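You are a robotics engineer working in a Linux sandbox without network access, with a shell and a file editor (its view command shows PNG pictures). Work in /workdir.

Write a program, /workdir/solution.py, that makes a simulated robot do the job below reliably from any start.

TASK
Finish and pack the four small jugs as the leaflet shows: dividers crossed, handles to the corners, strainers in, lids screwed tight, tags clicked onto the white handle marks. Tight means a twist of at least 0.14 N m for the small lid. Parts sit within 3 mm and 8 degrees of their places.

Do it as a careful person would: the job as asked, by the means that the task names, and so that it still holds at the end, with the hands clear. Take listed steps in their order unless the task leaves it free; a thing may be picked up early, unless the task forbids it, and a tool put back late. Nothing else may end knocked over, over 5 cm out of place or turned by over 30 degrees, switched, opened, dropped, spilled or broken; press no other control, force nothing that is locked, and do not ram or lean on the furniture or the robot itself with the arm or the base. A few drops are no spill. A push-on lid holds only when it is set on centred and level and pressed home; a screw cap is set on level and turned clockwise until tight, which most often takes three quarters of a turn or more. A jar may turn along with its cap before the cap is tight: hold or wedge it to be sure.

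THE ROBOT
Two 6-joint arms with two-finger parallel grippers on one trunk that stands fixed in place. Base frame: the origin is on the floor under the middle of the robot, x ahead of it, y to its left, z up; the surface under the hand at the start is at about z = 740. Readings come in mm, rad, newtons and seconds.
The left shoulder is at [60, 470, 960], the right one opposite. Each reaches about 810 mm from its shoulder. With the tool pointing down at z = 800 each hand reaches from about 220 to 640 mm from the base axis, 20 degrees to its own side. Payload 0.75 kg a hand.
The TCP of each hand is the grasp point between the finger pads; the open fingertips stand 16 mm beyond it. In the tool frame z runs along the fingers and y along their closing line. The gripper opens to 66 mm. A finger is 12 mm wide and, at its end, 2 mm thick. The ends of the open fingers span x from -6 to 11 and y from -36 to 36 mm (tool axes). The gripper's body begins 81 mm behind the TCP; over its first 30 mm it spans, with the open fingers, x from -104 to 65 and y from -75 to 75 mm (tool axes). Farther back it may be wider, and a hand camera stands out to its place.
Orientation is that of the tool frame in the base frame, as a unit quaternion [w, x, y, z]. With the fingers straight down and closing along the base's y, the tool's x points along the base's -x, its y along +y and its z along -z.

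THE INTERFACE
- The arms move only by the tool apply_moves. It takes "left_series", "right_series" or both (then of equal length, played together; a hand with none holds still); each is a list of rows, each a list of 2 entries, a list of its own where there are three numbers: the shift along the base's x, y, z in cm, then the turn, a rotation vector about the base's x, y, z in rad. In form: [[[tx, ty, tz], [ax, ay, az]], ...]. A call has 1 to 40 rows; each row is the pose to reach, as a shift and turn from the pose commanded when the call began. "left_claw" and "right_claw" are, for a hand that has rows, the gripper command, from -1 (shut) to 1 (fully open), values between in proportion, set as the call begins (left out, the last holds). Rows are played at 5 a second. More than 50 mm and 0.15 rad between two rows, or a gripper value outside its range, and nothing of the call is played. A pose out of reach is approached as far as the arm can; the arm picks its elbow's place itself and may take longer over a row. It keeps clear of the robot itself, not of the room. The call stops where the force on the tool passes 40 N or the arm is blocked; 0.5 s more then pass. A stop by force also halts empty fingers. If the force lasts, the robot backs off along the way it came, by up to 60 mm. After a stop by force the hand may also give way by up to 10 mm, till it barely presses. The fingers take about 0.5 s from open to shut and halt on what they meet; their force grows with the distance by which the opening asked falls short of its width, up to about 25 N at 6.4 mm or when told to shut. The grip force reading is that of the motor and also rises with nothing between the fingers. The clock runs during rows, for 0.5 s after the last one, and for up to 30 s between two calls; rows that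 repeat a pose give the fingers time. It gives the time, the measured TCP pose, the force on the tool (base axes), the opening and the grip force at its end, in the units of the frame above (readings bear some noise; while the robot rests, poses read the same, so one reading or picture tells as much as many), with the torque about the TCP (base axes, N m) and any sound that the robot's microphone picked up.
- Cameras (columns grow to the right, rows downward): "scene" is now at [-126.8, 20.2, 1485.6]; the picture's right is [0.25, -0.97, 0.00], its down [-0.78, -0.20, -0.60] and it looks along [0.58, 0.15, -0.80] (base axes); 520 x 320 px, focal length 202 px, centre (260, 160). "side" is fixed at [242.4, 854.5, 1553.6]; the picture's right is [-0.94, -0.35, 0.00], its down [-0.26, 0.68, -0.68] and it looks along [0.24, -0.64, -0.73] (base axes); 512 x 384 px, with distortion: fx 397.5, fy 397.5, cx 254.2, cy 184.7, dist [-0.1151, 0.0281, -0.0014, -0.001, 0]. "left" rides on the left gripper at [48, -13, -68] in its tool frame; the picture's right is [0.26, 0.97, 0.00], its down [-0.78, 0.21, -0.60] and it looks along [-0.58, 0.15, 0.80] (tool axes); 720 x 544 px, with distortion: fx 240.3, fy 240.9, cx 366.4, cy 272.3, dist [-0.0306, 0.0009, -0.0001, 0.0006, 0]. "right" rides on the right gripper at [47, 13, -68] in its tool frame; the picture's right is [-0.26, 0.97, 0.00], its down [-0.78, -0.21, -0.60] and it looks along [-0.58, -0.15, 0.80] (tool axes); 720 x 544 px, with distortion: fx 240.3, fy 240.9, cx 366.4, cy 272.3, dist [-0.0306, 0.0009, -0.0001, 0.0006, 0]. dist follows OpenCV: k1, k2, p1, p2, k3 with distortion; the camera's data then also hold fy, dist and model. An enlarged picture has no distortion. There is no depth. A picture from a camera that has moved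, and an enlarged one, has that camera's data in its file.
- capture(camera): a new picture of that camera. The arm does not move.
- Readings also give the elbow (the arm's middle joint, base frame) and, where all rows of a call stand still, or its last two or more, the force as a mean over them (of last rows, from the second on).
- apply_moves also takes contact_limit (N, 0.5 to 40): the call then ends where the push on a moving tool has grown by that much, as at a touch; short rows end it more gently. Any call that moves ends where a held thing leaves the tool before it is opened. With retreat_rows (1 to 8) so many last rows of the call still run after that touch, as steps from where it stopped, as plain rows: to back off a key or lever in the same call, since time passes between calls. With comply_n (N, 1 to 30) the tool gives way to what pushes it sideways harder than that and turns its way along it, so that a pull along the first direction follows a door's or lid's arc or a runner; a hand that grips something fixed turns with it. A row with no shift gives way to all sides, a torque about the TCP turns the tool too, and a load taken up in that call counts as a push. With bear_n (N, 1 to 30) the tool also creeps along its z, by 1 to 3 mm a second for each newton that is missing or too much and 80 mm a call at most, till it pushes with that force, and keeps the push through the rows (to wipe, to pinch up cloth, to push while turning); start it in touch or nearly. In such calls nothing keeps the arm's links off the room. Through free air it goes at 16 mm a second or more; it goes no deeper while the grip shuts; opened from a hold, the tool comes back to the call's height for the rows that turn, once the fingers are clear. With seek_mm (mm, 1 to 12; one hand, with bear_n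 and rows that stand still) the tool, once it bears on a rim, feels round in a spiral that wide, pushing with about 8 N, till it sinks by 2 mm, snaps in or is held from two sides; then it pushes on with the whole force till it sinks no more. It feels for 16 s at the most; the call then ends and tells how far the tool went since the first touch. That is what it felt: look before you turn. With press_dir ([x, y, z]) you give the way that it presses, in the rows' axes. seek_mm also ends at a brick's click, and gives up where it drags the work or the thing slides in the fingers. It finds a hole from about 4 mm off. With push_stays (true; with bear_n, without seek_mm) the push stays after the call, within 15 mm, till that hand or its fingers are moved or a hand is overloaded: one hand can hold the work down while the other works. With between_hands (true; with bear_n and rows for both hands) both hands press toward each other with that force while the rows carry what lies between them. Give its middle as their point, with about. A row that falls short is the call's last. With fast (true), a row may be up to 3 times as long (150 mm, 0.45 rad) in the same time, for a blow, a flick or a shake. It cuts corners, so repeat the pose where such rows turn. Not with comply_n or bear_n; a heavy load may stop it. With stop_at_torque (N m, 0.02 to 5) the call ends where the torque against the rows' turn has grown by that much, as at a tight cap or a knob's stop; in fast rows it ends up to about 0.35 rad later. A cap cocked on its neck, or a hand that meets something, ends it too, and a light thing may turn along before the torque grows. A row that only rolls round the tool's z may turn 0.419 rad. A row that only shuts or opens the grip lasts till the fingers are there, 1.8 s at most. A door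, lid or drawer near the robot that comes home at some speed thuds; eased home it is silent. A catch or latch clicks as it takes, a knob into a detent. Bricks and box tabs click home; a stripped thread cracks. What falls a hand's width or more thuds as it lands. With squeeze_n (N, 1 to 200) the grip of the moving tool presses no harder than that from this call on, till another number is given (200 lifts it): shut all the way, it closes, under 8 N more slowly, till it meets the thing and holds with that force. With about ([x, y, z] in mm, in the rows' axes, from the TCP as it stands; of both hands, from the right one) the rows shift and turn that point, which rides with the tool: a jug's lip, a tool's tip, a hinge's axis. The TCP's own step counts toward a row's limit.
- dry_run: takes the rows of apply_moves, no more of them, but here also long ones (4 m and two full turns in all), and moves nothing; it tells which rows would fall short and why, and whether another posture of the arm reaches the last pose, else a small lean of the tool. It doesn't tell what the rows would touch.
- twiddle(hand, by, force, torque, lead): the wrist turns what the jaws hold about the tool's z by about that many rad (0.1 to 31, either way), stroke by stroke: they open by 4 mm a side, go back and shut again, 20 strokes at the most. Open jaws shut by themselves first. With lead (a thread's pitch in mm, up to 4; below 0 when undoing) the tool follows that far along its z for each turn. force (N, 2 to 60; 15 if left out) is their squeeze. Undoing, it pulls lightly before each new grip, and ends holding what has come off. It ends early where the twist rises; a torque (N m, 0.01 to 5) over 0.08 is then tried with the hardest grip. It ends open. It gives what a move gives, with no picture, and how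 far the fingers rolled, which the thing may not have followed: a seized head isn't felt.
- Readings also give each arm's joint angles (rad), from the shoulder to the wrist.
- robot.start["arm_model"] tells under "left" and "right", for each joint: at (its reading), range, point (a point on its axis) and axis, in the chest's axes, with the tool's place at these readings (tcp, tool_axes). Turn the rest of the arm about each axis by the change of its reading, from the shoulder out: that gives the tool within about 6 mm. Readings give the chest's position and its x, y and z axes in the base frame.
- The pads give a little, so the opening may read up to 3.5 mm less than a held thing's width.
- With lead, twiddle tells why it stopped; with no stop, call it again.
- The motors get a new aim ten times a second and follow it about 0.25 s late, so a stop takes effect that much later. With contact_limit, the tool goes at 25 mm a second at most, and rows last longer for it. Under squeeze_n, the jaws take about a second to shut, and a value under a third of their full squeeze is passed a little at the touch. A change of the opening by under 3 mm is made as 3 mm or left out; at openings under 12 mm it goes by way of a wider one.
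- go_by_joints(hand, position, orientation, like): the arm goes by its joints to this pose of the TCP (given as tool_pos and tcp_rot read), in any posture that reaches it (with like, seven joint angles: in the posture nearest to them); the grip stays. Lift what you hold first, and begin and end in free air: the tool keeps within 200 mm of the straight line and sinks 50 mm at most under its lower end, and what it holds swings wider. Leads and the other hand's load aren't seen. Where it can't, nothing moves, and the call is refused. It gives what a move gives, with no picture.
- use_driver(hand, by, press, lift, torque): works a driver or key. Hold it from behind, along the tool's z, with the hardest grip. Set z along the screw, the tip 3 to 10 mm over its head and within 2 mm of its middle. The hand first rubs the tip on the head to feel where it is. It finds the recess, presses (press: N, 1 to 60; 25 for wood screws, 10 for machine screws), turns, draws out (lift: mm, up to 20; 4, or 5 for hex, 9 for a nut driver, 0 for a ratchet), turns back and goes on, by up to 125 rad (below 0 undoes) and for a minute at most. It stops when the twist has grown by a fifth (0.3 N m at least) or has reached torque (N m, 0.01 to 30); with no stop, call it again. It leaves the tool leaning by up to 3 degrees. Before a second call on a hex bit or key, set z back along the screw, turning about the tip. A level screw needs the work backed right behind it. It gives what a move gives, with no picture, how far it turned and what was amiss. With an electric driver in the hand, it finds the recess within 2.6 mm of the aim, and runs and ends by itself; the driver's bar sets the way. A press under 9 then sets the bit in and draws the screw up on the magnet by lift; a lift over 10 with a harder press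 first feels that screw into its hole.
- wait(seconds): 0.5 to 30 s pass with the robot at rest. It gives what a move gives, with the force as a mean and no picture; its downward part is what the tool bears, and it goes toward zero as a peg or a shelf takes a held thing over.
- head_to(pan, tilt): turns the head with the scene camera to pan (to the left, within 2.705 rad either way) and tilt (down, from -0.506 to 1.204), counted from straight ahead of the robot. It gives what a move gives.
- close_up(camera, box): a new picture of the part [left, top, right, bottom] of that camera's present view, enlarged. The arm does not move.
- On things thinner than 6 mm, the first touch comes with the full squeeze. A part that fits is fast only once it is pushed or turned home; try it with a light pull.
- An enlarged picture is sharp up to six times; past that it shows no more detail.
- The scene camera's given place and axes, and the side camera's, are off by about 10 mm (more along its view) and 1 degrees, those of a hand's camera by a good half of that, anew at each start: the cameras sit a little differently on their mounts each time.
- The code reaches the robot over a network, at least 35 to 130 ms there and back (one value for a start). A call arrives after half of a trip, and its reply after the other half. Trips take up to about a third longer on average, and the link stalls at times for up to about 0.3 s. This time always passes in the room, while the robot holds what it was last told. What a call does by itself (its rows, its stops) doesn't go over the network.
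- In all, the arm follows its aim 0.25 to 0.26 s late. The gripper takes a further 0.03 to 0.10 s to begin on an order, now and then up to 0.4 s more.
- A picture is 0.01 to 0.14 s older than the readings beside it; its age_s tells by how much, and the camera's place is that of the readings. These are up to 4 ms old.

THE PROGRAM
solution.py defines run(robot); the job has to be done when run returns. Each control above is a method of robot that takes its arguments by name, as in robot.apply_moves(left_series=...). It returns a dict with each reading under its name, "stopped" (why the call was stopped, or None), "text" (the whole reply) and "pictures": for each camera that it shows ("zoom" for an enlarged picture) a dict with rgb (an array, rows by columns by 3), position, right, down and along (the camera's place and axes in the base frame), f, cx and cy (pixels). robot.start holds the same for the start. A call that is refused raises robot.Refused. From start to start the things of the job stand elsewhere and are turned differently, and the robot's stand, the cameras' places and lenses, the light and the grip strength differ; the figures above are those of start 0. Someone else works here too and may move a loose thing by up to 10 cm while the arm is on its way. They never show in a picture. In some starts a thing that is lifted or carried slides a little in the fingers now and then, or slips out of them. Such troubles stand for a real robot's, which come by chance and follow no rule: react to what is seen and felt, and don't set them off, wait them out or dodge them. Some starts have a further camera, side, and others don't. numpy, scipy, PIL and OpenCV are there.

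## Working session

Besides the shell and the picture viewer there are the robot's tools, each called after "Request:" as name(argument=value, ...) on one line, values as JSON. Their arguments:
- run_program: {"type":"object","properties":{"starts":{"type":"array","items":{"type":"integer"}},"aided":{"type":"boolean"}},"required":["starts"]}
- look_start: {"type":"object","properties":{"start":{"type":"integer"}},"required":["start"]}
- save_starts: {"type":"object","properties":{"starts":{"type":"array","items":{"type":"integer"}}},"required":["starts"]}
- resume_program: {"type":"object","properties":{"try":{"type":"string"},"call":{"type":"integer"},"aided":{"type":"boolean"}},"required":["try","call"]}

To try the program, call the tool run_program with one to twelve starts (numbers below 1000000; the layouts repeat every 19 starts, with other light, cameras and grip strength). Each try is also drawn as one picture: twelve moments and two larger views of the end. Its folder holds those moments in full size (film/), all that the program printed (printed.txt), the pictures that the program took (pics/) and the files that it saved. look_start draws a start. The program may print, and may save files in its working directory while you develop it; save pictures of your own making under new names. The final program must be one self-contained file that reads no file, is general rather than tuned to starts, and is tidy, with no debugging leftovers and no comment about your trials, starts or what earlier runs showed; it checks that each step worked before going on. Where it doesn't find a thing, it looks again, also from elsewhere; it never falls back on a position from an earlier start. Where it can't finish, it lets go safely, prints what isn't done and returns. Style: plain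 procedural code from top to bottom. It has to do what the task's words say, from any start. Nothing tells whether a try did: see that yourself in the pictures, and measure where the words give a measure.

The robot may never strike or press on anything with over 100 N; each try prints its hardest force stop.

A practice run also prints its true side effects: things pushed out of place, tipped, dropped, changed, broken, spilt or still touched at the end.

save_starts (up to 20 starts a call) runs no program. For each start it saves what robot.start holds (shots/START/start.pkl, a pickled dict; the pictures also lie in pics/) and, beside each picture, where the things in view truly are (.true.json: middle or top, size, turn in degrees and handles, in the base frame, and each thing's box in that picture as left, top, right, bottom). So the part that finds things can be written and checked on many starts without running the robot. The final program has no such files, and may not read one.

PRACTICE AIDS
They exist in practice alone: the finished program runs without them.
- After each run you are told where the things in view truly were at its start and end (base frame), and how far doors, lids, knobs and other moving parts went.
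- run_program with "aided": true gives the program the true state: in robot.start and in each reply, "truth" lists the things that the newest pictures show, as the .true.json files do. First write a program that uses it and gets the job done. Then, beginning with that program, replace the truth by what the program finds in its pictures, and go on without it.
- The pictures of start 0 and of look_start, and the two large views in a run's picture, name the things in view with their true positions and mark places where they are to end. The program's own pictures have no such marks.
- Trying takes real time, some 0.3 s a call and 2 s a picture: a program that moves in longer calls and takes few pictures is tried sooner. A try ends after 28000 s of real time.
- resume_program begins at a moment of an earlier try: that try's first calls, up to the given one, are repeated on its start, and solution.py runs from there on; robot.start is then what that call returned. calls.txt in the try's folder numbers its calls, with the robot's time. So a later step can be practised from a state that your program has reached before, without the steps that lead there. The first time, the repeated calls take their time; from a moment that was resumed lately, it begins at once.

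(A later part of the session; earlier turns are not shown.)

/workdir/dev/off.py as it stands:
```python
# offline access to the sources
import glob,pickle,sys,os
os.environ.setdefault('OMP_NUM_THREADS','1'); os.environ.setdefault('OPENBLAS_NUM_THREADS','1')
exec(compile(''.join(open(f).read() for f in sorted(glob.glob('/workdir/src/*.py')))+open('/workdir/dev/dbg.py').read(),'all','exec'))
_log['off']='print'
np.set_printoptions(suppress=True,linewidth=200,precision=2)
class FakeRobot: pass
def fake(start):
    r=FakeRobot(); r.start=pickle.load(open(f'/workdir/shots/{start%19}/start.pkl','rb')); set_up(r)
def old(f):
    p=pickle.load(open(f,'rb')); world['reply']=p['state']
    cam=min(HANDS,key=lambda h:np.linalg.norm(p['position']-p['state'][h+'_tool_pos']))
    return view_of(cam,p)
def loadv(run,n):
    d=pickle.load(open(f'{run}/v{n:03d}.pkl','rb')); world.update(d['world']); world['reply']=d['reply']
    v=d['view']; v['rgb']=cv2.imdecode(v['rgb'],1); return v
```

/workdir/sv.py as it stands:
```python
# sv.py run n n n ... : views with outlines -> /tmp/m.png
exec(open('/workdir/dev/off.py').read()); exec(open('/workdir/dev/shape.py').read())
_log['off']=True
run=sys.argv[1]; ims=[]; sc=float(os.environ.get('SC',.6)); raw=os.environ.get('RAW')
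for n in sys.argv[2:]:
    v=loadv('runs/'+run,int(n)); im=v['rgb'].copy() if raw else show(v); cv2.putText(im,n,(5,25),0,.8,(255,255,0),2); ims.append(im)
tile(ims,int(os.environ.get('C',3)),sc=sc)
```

```bash
cd /workdir && cat src/30_edges.py src/20_camera.py
```

```text
# ---------------------------------------------------------------- fitting outlines to pictures

# For each kind of edge, the ways in which the colour inside may differ from that outside.
BRIGHTER, YELLOWER, GREYER = (0.58, 0.58, 0.58), (0.15, 0.65, -0.75), (-0.75, 0.45, 0.48)
DARKER, REDDER, BLUER = (-0.58, -0.58, -0.58), (0.8, -0.45, -0.4), (-0.1, -0.6, 0.8)
EDGE_KINDS = {"dark": (DARKER, DARKER), "bright": (BRIGHTER, BRIGHTER), "card": (YELLOWER, YELLOWER),
              "card top": (BRIGHTER, YELLOWER), "grey": (GREYER, GREYER), "grey top": (BRIGHTER, GREYER),
              "pink": ((0.8, 0.4, 0.45), BLUER), "red": (REDDER, REDDER), "any": (BRIGHTER, DARKER),
              "yellow": ((0.5, 0.35, -0.8), YELLOWER), "clip": ((0.5, 0.35, -0.8), (0.1, -0.1, -0.99))}


def edge(points, along, outward, kind):
    """Rows of an outline: point, direction, the way out of the thing, and the two colour steps."""
    points = np.atleast_2d(points)
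    return np.column_stack([np.broadcast_to(part, points.shape)
                            for part in (points, along, outward, *EDGE_KINDS[kind])])


def segment(start, end, outward, kind, spacing):
    start, end = np.array(start, float), np.array(end, float)
    count = max(1, int(round(np.linalg.norm(end - start) / spacing)))
    return edge(start + np.outer((np.arange(count) + 0.5) / count, end - start), unit(end - start), outward, kind)


def polygon(corners, kind, spacing, outward=1):
    """The edges of a level face whose corners go round anticlockwise."""
    corners = np.array(corners, float)
    return np.concatenate([segment(a, b, outward * unit(np.cross(b - a, UP)), kind, spacing)
                           for a, b in zip(corners, np.roll(corners, -1, 0))])


def rectangle(x, y, z):
    return [(x[0], y[0], z), (x[1], y[0], z), (x[1], y[1], z), (x[0], y[1], z)]


def radial(degrees):
    angles = np.radians(np.atleast_1d(degrees))
    return np.column_stack([np.cos(angles), np.sin(angles), 0 * angles])


def circle(radius, z, degrees, kind, outward=(1, 0)):
    """Points of a level circle; outward is given as its radial and upward part."""
    out = radial(degrees)
    return edge(radius * out + z * UP, np.cross(UP, out), outward[0] * out + outward[1] * UP, kind)


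def flanks(profile, eye, kind, spacing):
    """The two side outlines of a turned shape, given as (z, radius) pairs."""
    profile = np.array(profile, float)
    z = np.arange(profile[0, 0] + spacing / 2, profile[-1, 0], spacing)
    radius = np.interp(z, *profile.T)
    slope = (np.interp(z + 1, *profile.T) - np.interp(z - 1, *profile.T)) / 2
    cosine = (radius + slope * (eye[2] - z)) / max(np.hypot(*eye[:2]), 1e-3)
    shown = np.abs(cosine) < 0.97
    z, radius, slope = z[shown, None], radius[shown, None], slope[shown, None]
    rows = []
    for side in (1, -1):
        out = radial(np.degrees(np.arctan2(eye[1], eye[0]) + side * np.arccos(cosine[shown])))
        points, normal = radius * out + z * UP, out - slope * UP
        rows.append(edge(points, unit(np.cross(normal, points - eye)), normal, kind))
    return np.concatenate(rows)


def moved(pose, rows):
    return np.column_stack([carry(pose, rows[:, :3]), rows[:, 3:6] @ pose[:3, :3].T,
                            rows[:, 6:9] @ pose[:3, :3].T, rows[:, 9:]])


def hull(points):
    """A convex solid: its planes, the corners of its faces, and the middle and radius of a ball round it."""
    skin = ConvexHull(np.array(points, float))
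    middle = (skin.min_bound + skin.max_bound) / 2
    return (np.unique(skin.equations.round(4), axis=0), skin.points[skin.simplices], middle,
            np.linalg.norm(skin.points - middle, axis=1).max())


def dotted(solids, spacing):
    """Points all over the surfaces of solids."""
    faces = np.concatenate([solid[1] for solid in solids])
    dots = [faces.reshape(-1, 3)]
    for face in faces:
        count = int(1.5 * np.linalg.norm(face - np.roll(face, 1, 0), axis=1).max() / spacing) + 1
        a, b = np.array(np.triu_indices(count + 1)) / count
        dots.append(np.c_[a, b - a, 1 - b] @ face)
    dots = np.concatenate(dots)
    return dots[np.unique((dots / spacing).round() @ (1, 1e3, 1e6), return_index=True)[1]]


def box(low, high):
    return hull(list(itertools.product(*zip(low, high))))


def turned(*profile, angles=range(0, 360, 20)):
    """A convex solid with a profile of (z, radius) pairs."""
    return hull(np.concatenate([radius * radial(angles) + z * UP for z, radius in profile]))


def blocked(solids, pose, eye, points, grown):
    """Which lines of sight meet one of the solids, these being grown by so many mm."""
    eye, way = carry(inverse(pose), eye), (points - eye) @ pose[:3, :3]
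    length = np.sqrt(np.einsum("ij,ij->i", way, way))
    hit = np.zeros(len(points), bool)
    for planes, _, middle, radius in solids:
        near = (way @ (middle - eye) / length) ** 2 > (middle - eye) @ (middle - eye) - (radius + 2) ** 2
        if near.any():
            closing = planes[:, :3] @ way[near].T + 1e-9
            crossing = (grown - planes[:, :3] @ eye - planes[:, 3])[:, None] / closing
            enter = np.where(closing < 0, crossing, 0).max(0)
            hit[near] |= enter < np.minimum(np.where(closing > 0, crossing, 1).min(0), 1 - 0.5 / length[near])
    return hit


def pose_in(view, thing):
    """Where a thing was when the picture was taken; a held thing rides with its hand."""
    for hand in HANDS:
        if world[hand]["held"] is thing:
            return view["tools"][hand] @ thing["grasp"]
    return thing["pose"]


def in_sight(view, thing, pose, points):
    """Which points of a thing are in the picture, and hidden neither by things nor by the fingers."""
    eye = view["pose"][:3, 3]
    pixels = project(view, points)
    shown = ((pixels > 4) & (pixels < view["size"] - 5)).all(1)
    if thing["kind"] == "fingers":
        return shown
    for other in world["things"]:
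        if other is not thing:
            shown &= ~blocked(SOLIDS[other["kind"]], pose_in(view, other), eye, points, -0.3)
    for hand in HANDS:
        for solids, place in hand_solids(view["tools"][hand], view["gaps"][hand], hand != view["camera"]):
            shown &= ~blocked(solids, place, eye, points, 0.5)
    return shown & ~blocked(SOLIDS[thing["kind"]], pose, eye, points, -0.8)


def drawn(view, thing, pose):
    """The part of a thing's outline that shows in a view, in the thing's own frame; a jug's includes the top of its tight lid."""
    eye = carry(inverse(pose), view["pose"][:3, 3])
    rows = finger_outline(view["gaps"][view["camera"]]) if thing["kind"] == "fingers" else OUTLINES[thing["kind"]](eye)
    rows = rows[in_sight(view, thing, pose, carry(pose, rows[:, :3]))]
    for lid in world["things"]:
        if lid["on"] is thing and lid.get("tight"):
            seat = inverse(thing["pose"]) @ lid["pose"]
            top = drawn(view, lid, pose @ seat)
            rows = np.r_[rows, moved(seat, top[(top[:, 0] > -30) & (top[:, 2] >= CAP_TOP)])]
    return rows


def in_picture(view, rows):
    """Pixels of an outline, and the directions in the picture that lead out of the thing."""
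    pixels = project(view, rows[:, :3])
    along = unit(project(view, rows[:, :3] + 0.2 * rows[:, 3:6]) - pixels)
    across = along[:, ::-1] * [1, -1]
    outward = project(view, rows[:, :3] + 0.2 * rows[:, 6:9]) - pixels
    return pixels, across * np.where((across * outward).sum(1, keepdims=True) < 0, -1, 1)


def colour_slopes(view, blur):
    """How the colours change to the right and downward, relative to the brightness around."""
    if view.get("blur") != blur:
        rgb = view["rgb"].astype(np.float32)
        level = cv2.GaussianBlur(rgb.mean(2), (0, 0), 6 + 2 * blur)[..., None] + 40
        rgb = cv2.GaussianBlur(rgb, (0, 0), blur)
        view["slopes"] = [cv2.Sobel(rgb, -1, dx, 1 - dx) * ((0.6 + blur) / 4) / level for dx in (1, 0)]
        view["blur"] = blur
    return view["slopes"]


def slopes_at(view, pixels, blur):
    where = np.nan_to_num(pixels, nan=-9).astype(np.float32)
    return [cv2.remap(slope, where, None, cv2.INTER_LINEAR) for slope in colour_slopes(view, blur)]


def edge_strength(view, pixels, across, rows, blur):
    """For pixels (outline point, trial, 2), the size of a colour step of the right kind and direction."""
    right, down = slopes_at(view, pixels, blur)
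    x, y = across[..., :1].astype(np.float32), across[..., 1:].astype(np.float32)
    step, sideways = -(right * x + down * y), right * y - down * x
    size = np.sqrt((step ** 2).sum(-1))
    kind = (step @ rows[:, 9:].reshape(-1, 2, 3).transpose(0, 2, 1).astype(np.float32)).max(-1)
    straight = size ** 2 / (size ** 2 + (sideways ** 2).sum(-1) + 1e-5)
    return size, np.clip(5 * (kind / (size + 1e-4) - 0.1), 0, 1) * straight ** 2


def nearest_edges(view, rows, reach):
    """For each outline point, how far out (pixels) the best fitting edge lies, and how sure that is."""
    pixels, across = in_picture(view, rows)
    offsets = np.arange(-np.ceil(reach) - 1, np.ceil(reach) + 1.1, 0.5)
    size, fitting = edge_strength(view, pixels[:, None] + offsets[:, None] * across[:, None], across[:, None], rows, 0.8)
    peak = (size[:, 2:-2] >= size[:, 1:-3]) & (size[:, 2:-2] > size[:, 3:-1])
    sure = (fitting * np.clip((size - 0.02) / (size + 0.05), 0, 1))[:, 2:-2] * peak
    best = (sure * np.exp(-(offsets[2:-2] / reach) ** 2)).argmax(1)
    each = np.arange(len(rows))
    before, at, after = (size[each, best + k] for k in (0, 2, 4))
    finer = np.clip(0.5 * (before - after) / np.minimum(before - 2 * at + after, -1e-6), -0.5, 0.5)
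    return pixels, across, offsets[best + 2] + finer, sure[each, best]


def fit(views, thing, spread, reach=4.0):
    """Fits a thing's pose to the edges in the views.

    spread: how unsure its shift (mm) and turn (degrees) are; reach: how far to look for edges (mm).
    Gives the nudge, its information matrix and the share of the outline that was found.
    """
    prior = np.diag(np.array(spread, float) ** -2)
    nudge = np.zeros(6)
    for share in (1, 1, 0.7, 0.5, 0.35, 0.25, 0.2, 0.2):
        matches = []
        for view in views:
            pose = nudged(pose_in(view, thing), nudge)
            rows = drawn(view, thing, pose)
            if len(rows) > 3:
                scale = view["focus"][0] / np.median(np.linalg.norm(carry(pose, rows[:, :3]) - view["pose"][:3, 3], axis=1))
                near = max(reach * share * scale, 1.5, 0.6 * scale)
                pixels, across, offset, sure = nearest_edges(view, moved(pose, rows), near)
                steps = [project(view, carry(nudged(pose, 0.1 * one), rows[:, :3])) for one in np.eye(6)]
                slope = np.nan_to_num(np.column_stack([((step - pixels) * across).sum(1) / 0.1 for step in steps]))
                matches.append(np.column_stack([slope, offset, sure, np.full((len(rows), 2), (near, max(0.5, 0.25 * scale)))]))
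        if not matches:
            return np.zeros(6), 0 * prior, 0.0
        slope, (offset, sure, near, noise) = np.concatenate(matches)[:, :6], np.concatenate(matches)[:, 6:].T
        change = np.zeros(6)
        for narrowing in (1, 0.6, 0.4, 0.4):
            weight = 0.3 * sure / noise ** 2 / (1 + ((offset - slope @ change) / (narrowing * near)) ** 2) ** 2
            information = slope.T * weight @ slope
            change = np.linalg.solve(information + prior, slope.T @ (weight * offset) - prior @ nudge)
        nudge += change
    found = (sure > 0.15) & (np.abs(offset - slope @ change) < 0.7 * near)
    trace("fit", thing["kind"], [v.get("n") for v in views], nudge, "sd", np.sqrt(np.diag(np.linalg.inv(information + prior))), "found %d/%d" % (found.sum(), len(found)))  # DBG
    return nudge, information, found.sum() / max(len(found), 15)


def scores(view, thing, pose, shifts, blur):
    """How well the outline fits when the pose is shifted by each of the shifts."""
    rows = moved(pose, drawn(view, thing, pose))
    if len(rows) < 8:
        return np.zeros(len(shifts))
    rows = rows[::len(rows) // 100 + 1]
    across = in_picture(view, rows)[1]
    size, fitting = edge_strength(view, project(view, rows[:, None, :3] + shifts), across[:, None], rows, blur)
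    return (fitting * size / (size + 0.12)).sum(0) / max(len(rows), 20)


def search(views, thing, reach, yaws=(0,), step=1.5):
    """The nudge within reach (mm) and the given turns that fits a thing's outline best, and its score."""
    grid = np.arange(-np.ceil(reach / step), np.ceil(reach / step) + 1) * step
    shifts = np.array([(x, y, 0) for x in grid for y in grid if np.hypot(x, y) <= reach + step / 2])
    best = (np.zeros(6), -1.0)
    for yaw in yaws:
        total = 0
        for view in views:
            pose = pose_in(view, thing) @ turn("z", yaw)
            scale = view["focus"][0] / np.linalg.norm(pose[:3, 3] - view["pose"][:3, 3])
            total = total + scores(view, thing, pose, shifts, max(0.8, round(0.4 * step * scale)))
        total = total / len(views) * (1 - 0.1 * (shifts ** 2).sum(1) / reach ** 2)
        if total.max() > best[1]:
            best = (np.r_[shifts[total.argmax()], 0, 0, yaw], total.max())
    trace("search", thing["kind"], best[0], float(best[1]))  # DBG
    return best


# ---------------------------------------------------------------- pictures

def given_pose(picture):
    """The camera's pose as the robot tells it: x to the right, y down, z along the view."""
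    pose = shift(*picture["position"])
    axes = np.c_[picture["right"], picture["down"], picture["along"]]
    pose[:3, :3] = Rotation.from_matrix(axes).as_matrix()
    return pose


def project(view, points, pose=None):
    """Pixels of points in the base frame; nan for those behind or far beside the camera."""
    seen = carry(inverse(view["pose"] if pose is None else pose), points)
    flat = seen[..., :2] / np.maximum(seen[..., 2:], 1e-6)
    square = np.minimum((flat ** 2).sum(-1, keepdims=True), 10.0)
    k1, k2, p1, p2, _ = view["dist"]
    bent = (flat * (1 + k1 * square + k2 * square ** 2 + 2 * flat @ [[p2], [p1]]) + square * [p2, p1])
    return np.where(square < 6, bent * view["focus"] + view["centre"], np.nan)


def sight(view, pixels):
    """Directions of pixels in the camera's own axes."""
    flat = (np.asarray(pixels, float).reshape(-1, 2) - view["centre"]) / view["focus"]
    flat = cv2.undistortPoints(flat[:, None], np.eye(3), view["dist"])[:, 0]
    return unit(np.c_[flat, np.ones(len(flat))])


def at_height(view, pixels, z):
    """The points at a height that the pixels show."""
    rays = sight(view, pixels) @ view["pose"][:3, :3].T
    eye = view["pose"][:3, 3]
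    return eye + rays * (z - eye[2]) / np.minimum(rays[:, 2:], -1e-3)


def lens_of(picture):
    return {"focus": np.array([picture["f"], picture.get("fy", picture["f"])]),
            "centre": np.array([picture["cx"], picture["cy"]]) - 0.5,
            "dist": np.array(picture.get("dist", np.zeros(5)), float),
            "size": np.array(picture["rgb"].shape[1::-1])}


def view_of(camera, picture):
    """A picture with the true pose of its camera."""
    view = dict(lens_of(picture), camera=camera, rgb=picture["rgb"])
    view["tools"] = {hand: tool(hand) for hand in HANDS}
    view["gaps"] = {hand: gap(hand) for hand in HANDS}
    if camera in HANDS:
        arm = world[camera]
        view["joints"] = joints_for(camera, arm["given offset"] @ given_pose(picture) @ inverse(arm["given mount"]))
        view["tools"][camera] = chain(camera, view["joints"] + arm["zero"])[2]
        view["pose"] = view["tools"][camera] @ arm["mount"]
    else:
        view["pose"] = given_pose(picture) @ world.get("head error", np.eye(4))
    view["given"] = given_pose(picture)  # DBG
    keep(view)  # DBG
    return view


def look(camera, points=None):
    """A new view; given points, it is enlarged as far as they all stay in it."""
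    if points is not None:
        lens = world[camera]["lens"]
        pixels = np.clip(np.nan_to_num(project(lens, points, tool(camera) @ world[camera]["mount"])), 0, lens["size"])
        half = lens["size"] / 2 * max(0.25, (np.ptp(pixels, axis=0) / lens["size"]).max())
        if half[0] < 0.4 * lens["size"][0]:
            middle = np.clip((pixels.min(0) + pixels.max(0)) / 2, half, lens["size"] - half)
            corners = [int(value) for value in np.r_[middle - half, middle + half]]
            return view_of(camera, world["robot"].close_up(camera=camera, box=corners)["pictures"]["zoom"])
    return view_of(camera, world["robot"].capture(camera=camera)["pictures"][camera])


# ---------------------------------------------------------------- calibration of the arms

def spots(view):
    """Distinct spots of a hand camera's picture, away from the dark fingers."""
    dark = (cv2.blur(view["rgb"], (5, 5)).max(2) < 60).astype(np.uint8)
    dark = cv2.dilate(cv2.morphologyEx(dark, cv2.MORPH_OPEN, np.ones((7, 7))), np.ones((13, 13)))
    grey = cv2.cvtColor(view["rgb"], cv2.COLOR_RGB2GRAY)
    finder = cv2.SIFT_create(1200, contrastThreshold=0.015, enable_precise_upscale=True)
    points, marks = finder.detectAndCompute(grey, 1 - dark)
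    return (sight(view, [point.pt for point in points]), np.array([point.size for point in points]),
            np.sqrt(marks / marks.sum(1, keepdims=True)))


def matched_rays(views):
    """Pairs of rays that show the same spot in two views, with the views' numbers and a weight."""
    found = [spots(view) for view in views]
    pairs = []
    for (i, (rays_a, size_a, marks_a)), (j, (rays_b, size_b, marks_b)) in itertools.combinations(enumerate(found), 2):
        unlike = 1 - marks_a @ marks_b.T
        best, two = unlike.argmin(1), np.partition(unlike, 1, axis=1)
        good = two[:, 0] < 0.6 * two[:, 1]
        if views[i]["camera"] == views[j]["camera"]:
            good &= np.linalg.norm(rays_a - rays_b[best], axis=1) > 0.015
        if good.sum() < 12:
            continue
        a, b = rays_a[good], rays_b[best[good]]
        agree = cv2.findEssentialMat(a[:, :2] / a[:, 2:], b[:, :2] / b[:, 2:], np.eye(3), cv2.RANSAC, 0.99, 0.005)[1]
        if agree is not None and agree.sum() >= 12:
            size = np.maximum(size_a[good], size_b[best[good]])
            pairs.append((i, j, *(x[agree[:, 0] > 0] for x in (a, b, 1 / np.maximum(1, size / 5)))))
    return pairs


def adjust_arms(views, known):
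    """Finds each joint's zero and each hand camera's mount, so that matched rays meet.

    known: for each hand, the information matrix of its mount.
    """
    pairs = matched_rays(views)
    spread = np.r_[np.tile([1.5, 1.5, 1.5, 3, 1.5, 2, 6, 6, 6, 0.6, 0.6, 0.6], 2), np.full(6 * len(views), 0.06)]
    prior, errors = np.diag(spread ** -2.0), np.zeros(len(spread))
    prior[6:12, 6:12] += known["left"]
    prior[18:24, 18:24] += known["right"]
    for blur in np.maximum(0.08 * 0.7 ** np.arange(22), 0.0025):
        poses, slopes = [], []
        for k, view in enumerate(views):
            hand = view["camera"]
            own, jitter = 12 * HANDS.index(hand), 24 + 6 * k
            joints = view["joints"] + np.radians(errors[own:own + 6] + errors[jitter:jitter + 6])
            held = chain(hand, joints)[2]
            pose = held @ twist(errors[own + 6:own + 12]) @ world[hand]["mount"]
            slope = np.zeros((6, len(errors)))
            slope[:, own:own + 6] = slope[:, jitter:jitter + 6] = np.radians(jacobian(hand, joints, pose[:3, 3]))
            slope[:3, own + 6:own + 9] = held[:3, :3]
            slope[:3, own + 9:own + 12] = np.radians(np.cross(held[:3, :3].T, pose[:3, 3] - held[:3, 3]).T)
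            slope[3:, own + 9:own + 12] = np.radians(held[:3, :3])
            poses.append(pose)
            slopes.append(slope)
        normal, pull, fitting = prior.copy(), prior @ errors, 0
        for i, j, a, b, trust in pairs:
            a, b = a @ poses[i][:3, :3].T, b @ poses[j][:3, :3].T
            base = poses[j][:3, 3] - poses[i][:3, 3]
            across, by_a, by_b = np.cross(a, b), np.cross(base, a), np.cross(b, base)
            scale = np.sqrt((by_a ** 2 + by_b ** 2).sum(1)) / trust
            miss = across @ base / scale
            across -= np.outer(across @ base, base) / (base @ base)
            slope = np.c_[-across, np.cross(a, by_b), across, np.cross(b, by_a)] / scale[:, None]
            weight = 0.3 / (blur * (1 + (miss / blur) ** 2)) ** 2
            both = np.r_[slopes[i], slopes[j]]
            normal += both.T @ (slope.T * weight @ slope) @ both
            pull += both.T @ (slope.T @ (weight * miss))
            fitting += np.sum(np.abs(miss) < blur)
        errors -= np.linalg.solve(normal, pull)
    trace("arms", fitting, sum(len(p[2]) for p in pairs), errors[:24], errors[24:].std())  # DBG
    world["cov"] = np.linalg.inv(normal)[:24, :24]  # DBG
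    return errors[:24].reshape(2, 12), fitting
```

```bash
cd /workdir && C=2 SC=1 python sv.py 055_start23 210 212 && cat src/60_grasp.py
```

```text
# ---------------------------------------------------------------- choosing grasps

# For each kind, its width between the fingers and the opening with which they come.
WIDTHS = {"carton": (4, 24), "divider": (3, 22), "cross divider": (3, 22), "jug": (59, 66), "lid": (59, 66),
          "strainer": (42.4, 56), "tag": (21, 34)}
HOVER = 55.0
GENTLE = 14.0                   # N; a harder grip squashes a tag's clip
GIVE = np.radians([0.3, 0.25, 0.3, 1.3, 0.3, 0])        # of each joint, for a load of 1 N m


def pinch(point, yaw, lean, depth, x):
    """The tool's pose that has a point between the pads, so far behind the tips and at the tool's x."""
    return pointing(point, yaw, lean, yaw) @ shift(-x, 0, depth - TIP)


def grasps(kind):
    """The tool's poses for holding a kind, in its frame, each with a cost."""
    leans = (0, 8, -8, 16, -16, 24, 32)
    if "divider" in kind:
        flap = 1 if kind == "divider" else -1
        spots = [((x * end, 0, CARD_HEIGHT - 8), 0, x / 30) for x in (28, 50, 75, 98) for end in (1, -1)]
        spots += [((end * (CARD_LENGTH - CARD_HALF), end * flap * 17, CARD_HEIGHT - 8), 90, 4) for end in (1, -1)]
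        depth = 12
    elif kind == "carton":
        middle, leans, depth = (INNER + OUTER) / 2, (0, 12, -12), 12
        spots = [((-middle, y, WALL_TOP - 8), 90, 0) for y in range(-90, 91, 30)]
        spots += [((x, middle, WALL_TOP - 8), 0, 0) for x in range(-90, 91, 30)]
    elif kind == "jug":
        spots, depth = [((0, 0, RIM - 18), yaw, abs(yaw) / 20) for yaw in (0, 15, -15, 30, -30)], 12
    elif kind == "lid":
        spots, depth = [((0, 0, CAP_LOW + 7.5), yaw, abs(yaw) / 40) for yaw in (0, 25, -25, 50, -50)], 3.5
    elif kind == "strainer":
        spots, depth = [((0, 0, STRAINER_TOP - 1), yaw, 0) for yaw in range(0, 180, 30)], 5
    else:
        spots, depth = [((0, 0, -5), 0, 0)], 4
    return [(pinch(point, yaw + flip, lean, depth, 0 if kind == "lid" and not lean else PAD), cost + abs(lean) / 10)
            for point, yaw, cost in spots for flip in (0, 180) for lean in leans]


def reach_cost(hand, pose, rise):
    """How awkward a pose is for the arm, also when raised; infinite where it is out of reach."""
    spare = min(leeway(hand, pose), leeway(hand, shift(z=rise) @ pose))
    return np.inf if spare < 0 else max(0, 16 - spare) / 6


def room_cost(hand, pose, opening, tree):
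    free = min(clearance(tree, hand_dots(hand, shift(z=z) @ pose, opening)) for z in (0, 25))
    return np.inf if free < 3.5 else max(0, 14 - free) / 3


def best_grasp(hand, thing, start, goals, rise, extra=lambda grasp: 0):
    """The cheapest way for a hand to take a thing from a pose to one of the goals: cost, grasp and goal.

    rise: from how high above it the goal is approached; extra: a grasp's further cost.
    The cost is infinite where there is no way.
    """
    width, opening = WIDTHS[thing["kind"]]
    tree = obstacles(hand, thing, *[lid for lid in things("lid") if lid["on"] is thing])
    options, best = [], (np.inf, None, None)
    for grasp, cost in grasps(thing["kind"]):
        cost += reach_cost(hand, start @ grasp, 35) + extra(grasp)
        if cost < np.inf:
            ends = sorted((reach_cost(hand, goal @ grasp, rise), k) for k, goal in enumerate(goals))
            options.append((cost, grasp, ends))
    for cost, grasp, ends in sorted(options, key=lambda option: option[0] + option[2][0][0]):
        if cost + ends[0][0] >= best[0]:
            break
        cost += room_cost(hand, start @ grasp, opening, tree)
        for end, k in ends:
            if cost + end < best[0]:
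                total = cost + end + room_cost(hand, goals[k] @ grasp, min(opening, width + 8), tree)
                best = min(best, (total, grasp, goals[k]), key=lambda option: option[0])
    return best


# ---------------------------------------------------------------- picking up and setting down

def bear(hand, pose, push, point=(0, 0, 0)):
    """Aims the tool at a pose, and strains its soft joints so that a point of it pushes with about that force (N)."""
    joints = joints_for(hand, pose)
    strain = GIVE * (jacobian(hand, joints, carry(pose, point))[:3].T @ push) / 1000
    world[hand]["way"] = np.zeros(6)
    aim = command(hand, joints + strain, np.zeros(6))
    return drive(hand, line(world[hand]["aim"], aim, 8) + [aim])


def held_up(hand):
    """Whether the tool stays where it is under a light push downward."""
    start, joints = tool(hand)[2, 3], joints_now(hand)
    for _ in range(3):
        if force(hand)[2] > 8:
            break
        play(hand, [shift(z=-3) @ world[hand]["aim"]] * 2)
        if start - tool(hand)[2, 3] > 1.5:
            learn(hand, joints_now(hand) - joints)
            return False
    return True


def lower(hand, pose, point=(0, 0, 0), step=10.0, beyond=0.0):
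    """Goes down to a pose, or so many mm beyond, in corrected steps; gives the height that is left.

    Where it is held up, the arm eases off and stays.
    """
    arm = world[hand]
    for _ in range(30):
        height, bands = tool(hand)[2, 3] - pose[2, 3], (arm["bias"].copy(), arm["way"].copy())
        if height + beyond < 1.5:
            break
        down = min(step, height + beyond, max(4.0, height - 1) if beyond else step)
        down = height + beyond if height + beyond - down < 3 else down
        servo(hand, shift(z=height - down) @ pose, point, max(2.0, 0.4 * down))
        lagging = height - (tool(hand)[2, 3] - pose[2, 3]) < 0.3 * down and down > 3
        if force(hand)[2] > 15 or (lagging and held_up(hand)):
            height = tool(hand)[2, 3] - pose[2, 3]
            arm["bias"], arm["way"] = bands
            drive(hand, [command(hand, joints_now(hand), arm["way"])])
            return height
        if down < 3:
            break
    return tool(hand)[2, 3] - pose[2, 3]


def fits_grip(hand, thing):
    """Whether the fingers' opening is that of a hold on the thing."""
    return gap(hand) > 0.7 and abs(gap(hand) - WIDTHS[thing["kind"]][0] + 1.5) < 3.5


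def shut_on(hand, thing, grasp):
    """Shuts the fingers; tells whether they hold the thing."""
    grip(hand, 0, squeeze_n=GENTLE if thing["kind"] == "tag" else 200)
    if not fits_grip(hand, thing):
        return False
    if holder(thing):
        world[holder(thing)]["held"] = None
    world[hand]["held"] = thing
    held = inverse(tool(hand)) @ thing["pose"]
    thing["grasp"] = shift(y=-carry(held @ grasp, (PAD, 0, TIP))[1]) @ held
    return True


def close_on(hand, thing, grasp):
    """Brings the fingers round a thing and shuts them; False if it was elsewhere or is not held."""
    opening = WIDTHS[thing["kind"]][1]
    sunk = TOPS[thing["kind"]][0] - carry(grasp, (PAD, 0, TIP))[2]
    travel(hand, above(hand, thing["pose"] @ grasp, sunk + HOVER), opening)
    if not in_place(hand, thing, 9):
        return False
    go(hand, above(hand, thing["pose"] @ grasp, sunk + 20), 15)
    if not in_place(hand, thing, 4):
        return False
    for _ in range(3):
        servo(hand, shift(z=sunk + 10) @ thing["pose"] @ grasp)
        settle(hand, shift(z=sunk + 7) @ thing["pose"] @ grasp, 1.3)
        left = lower(hand, thing["pose"] @ grasp)
        trace("AT", thing["kind"], between(thing["pose"] @ grasp, tool(hand)))  # DBG
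        if left > -(3 if thing["kind"] in ("lid", "tag") else 6):
            break
        go(hand, above(hand, thing["pose"] @ grasp, sunk + 25), 8)
    if left < 4 and shut_on(hand, thing, grasp):
        return True
    grip(hand, opening)
    go(hand, above(hand, tool(hand), sunk + HOVER), 15)
    return False


def let_go(hand, opening, rise):
    """Opens the fingers and draws them straight up."""
    thing, world[hand]["held"] = world[hand]["held"], None
    if thing:
        relocate(thing, standing(*thing["pose"][:3, 3], yaw_of(thing["pose"])))
    if grip(hand, opening) < opening - 3:
        go(hand, shift(z=6) @ tool(hand))
        grip(hand, opening)
    go(hand, above(hand, tool(hand), rise), 8)


def holding(hand, pose):
    """The tool's pose that has the held thing at a pose."""
    return pose @ inverse(world[hand]["held"]["grasp"])


def pick(hand, thing, plan):
    """Takes a thing up with the grasp that the plan gives, and gives the plan's goal."""
    for _ in range(6):
        cost, grasp, goal = plan()
        if cost == np.inf:
            break
        trace("PICK", hand, thing["kind"], float(cost), grasp[:3, 3], "lean", float(tilt_of(grasp)), "yaw", float(yaw_of(grasp)))  # DBG
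        if close_on(hand, thing, grasp):
            thing["from"] = thing["pose"] if thing["pose"][2, 3] < TABLE + TOPS[thing["kind"]][1] + 12 else thing["from"]
            return goal
    raise Trouble("the %s hand could not take a %s" % (hand, thing["kind"]))
```

View /tmp/m.png

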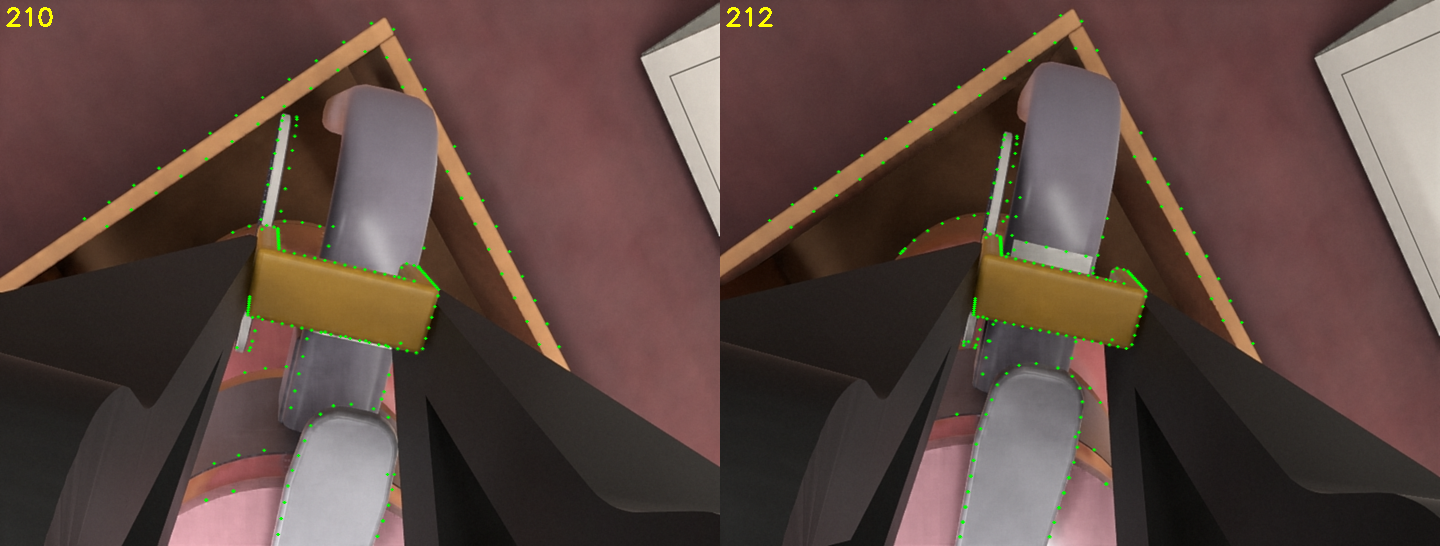

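```bash
cd /workdir && cat > dev/t_push.py <<'E'
import re,sys,glob,numpy as np
def nums(s): return [float(x) for x in re.findall(r'-?\d+\.?\d*',s)]
for run in sys.argv[1:]:
    L=open(run+'/log.txt').read().split('\n'); on=False; pick=hold=jug=None; P=[]
    def flush():
        global P
        if P:
            snap=[i for i,p in enumerate(P) if p[2]]
            k=snap[0] if snap else len(P)-1
            print(run[5:],'jug %4.0f'%jug[0],'f%.2f'%jug[1],'pick',pick,'tilt %.1f'%hold,'gap',g,'n',k+1,'F %.0f'%max(p[0][2] for p in P[:k+1]),'at',P[k-1][1].round(1),'SNAP' if snap else 'none')
        P=[]
    for l in L:
        if ' STEP ' in l: flush(); on=' tag ' in l; hard=False
        if not on: continue
        if 'PICK left tag' in l: n=nums(l.split('tag')[1]); pick=(n[1],n[4],n[5])
        if 'hold tag' in l: hold=nums(l.split('tilt')[1])[0]
        if 'match jug' in l: n=nums(l.split('jug')[1]); jug=(n[3],n[-2]) if not hard else jug
        if "'squeeze_n': 200" in l and 'play left' in l: hard=True; g=nums(l.split('gap')[1])[:2]
        if ' PUSH ' in l and hard:
            n=nums(l.split('PUSH')[1]); P.append((np.array(n[:3]),np.array(n[3:6]),'True' in l))
    flush()
E
python dev/t_push.py runs/04[4-9]* runs/05* 2>&1 | cut -c1-150
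```

```text
047_start6 jug -136 f0.80 pick (-3.42, 0.0, -0.0) tilt 0.2 gap [20.2, 32.3] n 10 F 16 at [-0.2 -0.  -3.7] SNAP
050_start15 jug  -48 f0.78 pick (-0.02, 16.0, 180.0) tilt 0.1 gap [20.4, 27.4] n 3 F 10 at [ 1.4  0.6 -0.3] SNAP
050_start15 jug -136 f0.63 pick (-0.02, 16.0, 180.0) tilt 0.5 gap [20.4, 28.3] n 3 F 15 at [-1.2  0.5 -0.9] SNAP
050_start15 jug   44 f0.71 pick (0.02, 16.0, -0.0) tilt 0.3 gap [20.4, 28.2] n 6 F 14 at [-0.8 -1.  -0.3] SNAP
050_start15 jug  133 f0.71 pick (0.02, 16.0, -0.0) tilt 0.4 gap [20.4, 27.8] n 7 F 15 at [-1.9 -0.1 -0.8] SNAP
050_start2 jug   40 f0.60 pick (-6.6, 16.0, -0.0) tilt 0.2 gap [20.4, 32.0] n 7 F 17 at [ 0.1 -0.3  0.3] SNAP
050_start2 jug -137 f0.71 pick (0.02, 16.0, -0.0) tilt 1.0 gap [20.4, 31.7] n 7 F 17 at [-1.5  0.9 -0.7] SNAP
050_start2 jug  -47 f0.75 pick (-0.02, 16.0, 180.0) tilt 0.4 gap [20.4, 32.0] n 4 F 17 at [ 1.2  0.9 -0.3] SNAP
050_start4 jug   43 f0.58 pick (-6.6, 16.0, -0.0) tilt 0.7 gap [20.3, 31.9] n 5 F 14 at [-0.1 -1.4 -0.8] SNAP
050_start4 jug  -45 f0.65 pick (-6.6, 16.0, -0.0) tilt 0.4 gap [20.0, 31.2] n 5 F 16 at [0.6 1.  2.4] SNAP
050_start4 jug -136 f0.66 pick (0.02, 16.0, -0.0) tilt 0.5 gap [20.3, 31.6] n 7 F 16 at [-0.1  0.1 -0.4] SNAP
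050_start4 jug  132 f0.69 pick (1.75, 24.0, -0.0) tilt 1.3 gap [20.3, 32.1] n 4 F 12 at [-1.3 -0.1  0.3] SNAP
053_start1 jug   45 f0.50 pick (-6.6, 16.0, -0.0) tilt 5.9 gap [20.4, 32.1] n 12 F 24 at [-0.8 -1.6  1.9] SNAP
053_start1 jug  -49 f0.63 pick (-6.6, 16.0, -0.0) tilt 5.2 gap [20.4, 31.5] n 4 F 19 at [ 1.2  0.6 -0.7] SNAP
053_start1 jug -139 f0.60 pick (1.75, 24.0, -0.0) tilt 0.7 gap [20.4, 31.9] n 3 F 14 at [-2.2  0.9 -0.2] SNAP
053_start1 jug  134 f0.56 pick (1.75, 24.0, -0.0) tilt 0.3 gap [20.4, 31.8] n 8 F 14 at [-0.2  0.4 -0.2] SNAP
053_start14 jug   43 f0.80 pick (-1.75, 24.0, 180.0) tilt 1.3 gap [20.5, 31.7] n 6 F 14 at [-0.1 -1.3 -0.1] SNAP
053_start14 jug  -46 f0.63 pick (-6.6, 16.0, -0.0) tilt 0.2 gap [20.5, 31.8] n 4 F 18 at [ 1.1  0.6 -0.7] SNAP
053_start14 jug -137 f0.67 pick (1.75, 24.0, -0.0) tilt 1.9 gap [20.2, 31.6] n 6 F 13 at [-1.6  0.5  0.1] SNAP
053_start14 jug  133 f0.61 pick (1.75, 24.0, -0.0) tilt 0.4 gap [20.2, 31.0] n 9 F 15 at [-0.1 -0.2  0.5] SNAP
053_start16 jug  -48 f0.72 pick (-1.75, 24.0, 180.0) tilt 1.5 gap [20.6, 23.0] n 3 F 14 at [ 2.2  0.7 -0.1] SNAP
053_start16 jug   40 f0.51 pick (-6.6, 16.0, -0.0) tilt 7.8 gap [20.6, 22.6] n 10 F 24 at [ 0.4 -1.  -3.1] SNAP
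053_start16 jug  135 f0.88 pick (1.75, 24.0, -0.0) tilt 0.4 gap [20.4, 22.7] n 6 F 13 at [-0.8  0.1 -0.3] SNAP
053_start16 jug -140 f0.64 pick (1.75, 24.0, -0.0) tilt 0.6 gap [20.6, 22.6] n 7 F 17 at [-1.8 -0.2  0.1] SNAP
053_start17 jug  -45 f0.85 pick (-1.75, 24.0, 180.0) tilt 1.2 gap [20.3, 32.3] n 4 F 16 at [ 2.   1.  -0.8] SNAP
053_start17 jug -136 f0.69 pick (-0.02, 16.0, 180.0) tilt 23.9 gap [20.0, 32.0] n 3 F 14 at [ 0.1  0.8 -0.3] SNAP
053_start17 jug   45 f0.69 pick (0.02, 16.0, -0.0) tilt 2.0 gap [20.3, 31.6] n 8 F 18 at [-0.8 -1.  -0.3] SNAP
053_start2 jug   39 f0.53 pick (-6.6, 16.0, -0.0) tilt 0.2 gap [20.4, 31.6] n 6 F 16 at [-0.1 -1.3 -0.6] SNAP
053_start2 jug  -47 f0.66 pick (6.6, 16.0, 180.0) tilt 0.1 gap [20.2, 31.0] n 3 F 12 at [-0.2  0.7 -0.5] SNAP
053_start2 jug -144 f0.74 pick (6.6, 16.0, 180.0) tilt 0.9 gap [20.4, 31.3] n 6 F 14 at [-1.1  0.7 -0.8] SNAP
053_start7 jug   43 f0.67 pick (-1.75, 24.0, 180.0) tilt 1.0 gap [20.5, 20.7] n 6 F 15 at [-0.3 -1.5 -0.3] SNAP
053_start7 jug  -52 f0.68 pick (-0.02, 16.0, 180.0) tilt 0.8 gap [20.5, 20.4] n 4 F 16 at [ 1.7  0.9 -0.5] SNAP
053_start7 jug  133 f0.64 pick (1.75, 24.0, -0.0) tilt 0.7 gap [20.5, 20.8] n 9 F 15 at [ 0.2  0.2 -0.8] SNAP
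053_start7 jug -137 f0.65 pick (1.75, 24.0, -0.0) tilt 0.5 gap [20.5, 19.9] n 8 F 17 at [-1.2  0.5 -0.4] SNAP
053_start9 jug   42 f0.58 pick (-1.75, 24.0, 180.0) tilt 0.9 gap [20.3, 32.0] n 5 F 16 at [-0.4 -1.  -0.1] SNAP
053_start9 jug  -50 f0.54 pick (-1.75, 24.0, 180.0) tilt 0.8 gap [20.3, 31.8] n 4 F 14 at [ 1.   1.  -0.6] SNAP
053_start9 jug -134 f0.56 pick (1.75, 24.0, -0.0) tilt 2.1 gap [20.4, 32.3] n 6 F 14 at [-1.3  0.4  1.2] SNAP
053_start9 jug  133 f0.60 pick (1.75, 24.0, -0.0) tilt 0.1 gap [20.3, 31.7] n 10 F 17 at [ 0.5  0.6 -0.4] SNAP
055_start22 jug  -49 f0.71 pick (-0.02, 16.0, 180.0) tilt 0.6 gap [20.5, 28.7] n 4 F 15 at [ 1.7  0.9 -0.6] SNAP
055_start22 jug   45 f0.69 pick (-0.02, 16.0, 180.0) tilt 0.7 gap [20.1, 28.4] n 4 F 13 at [-0.4 -1.2 -0.3] SNAP
055_start22 jug -136 f0.72 pick (0.02, 16.0, -0.0) tilt 1.6 gap [20.1, 28.9] n 6 F 14 at [-1.1  0.5 -0.7] SNAP
055_start22 jug  134 f0.94 pick (0.02, 16.0, -0.0) tilt 0.4 gap [20.5, 29.5] n 7 F 14 at [-0.4  0.5  0.3] SNAP
055_start23 jug  -51 f0.66 pick (-6.6, 16.0, -0.0) tilt 0.2 gap [20.0, 31.3] n 4 F 14 at [ 0.8  1.  -0.4] SNAP
055_start23 jug   44 f0.69 pick (-6.6, 16.0, -0.0) tilt 0.1 gap [20.2, 31.7] n 5 F 15 at [-0.6 -1.  -0.6] SNAP
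055_start23 jug -136 f0.76 pick (-3.42, 0.0, -0.0) tilt 0.9 gap [20.0, 31.8] n 56 F 27 at [-1.5  0.5  0.6] none
055_start25 jug  -51 f0.77 pick (-0.02, 16.0, 180.0) tilt 0.3 gap [20.0, 27.6] n 4 F 16 at [ 1.5  0.2 -0.3] SNAP
055_start25 jug   44 f0.76 pick (-0.02, 16.0, 180.0) tilt 0.4 gap [20.0, 27.2] n 6 F 16 at [-0.8 -0.5 -1. ] SNAP
055_start25 jug -135 f1.00 pick (0.02, 16.0, -0.0) tilt 0.9 gap [20.5, 27.3] n 15 F 25 at [-1.9  0.8  0.3] SNAP
055_start25 jug  133 f0.76 pick (0.02, 16.0, -0.0) tilt 0.3 gap [20.5, 26.6] n 4 F 13 at [-0.9 -0.1  0.2] SNAP
055_start34 jug  -49 f0.68 pick (-6.6, 16.0, -0.0) tilt 0.3 gap [20.3, 31.5] n 4 F 14 at [ 1.8  1.2 -0.5] SNAP
055_start34 jug   44 f0.73 pick (-0.02, 16.0, 180.0) tilt 0.9 gap [20.3, 31.9] n 5 F 13 at [-0.6 -1.1 -0.6] SNAP
055_start34 jug -139 f0.90 pick (0.02, 16.0, -0.0) tilt 0.9 gap [19.9, 30.9] n 8 F 15 at [-1.8  0.7 -0.8] SNAP
055_start34 jug  134 f0.91 pick (0.02, 16.0, -0.0) tilt 0.8 gap [20.3, 31.4] n 8 F 16 at [-1.  -0.1 -0.6] SNAP
```

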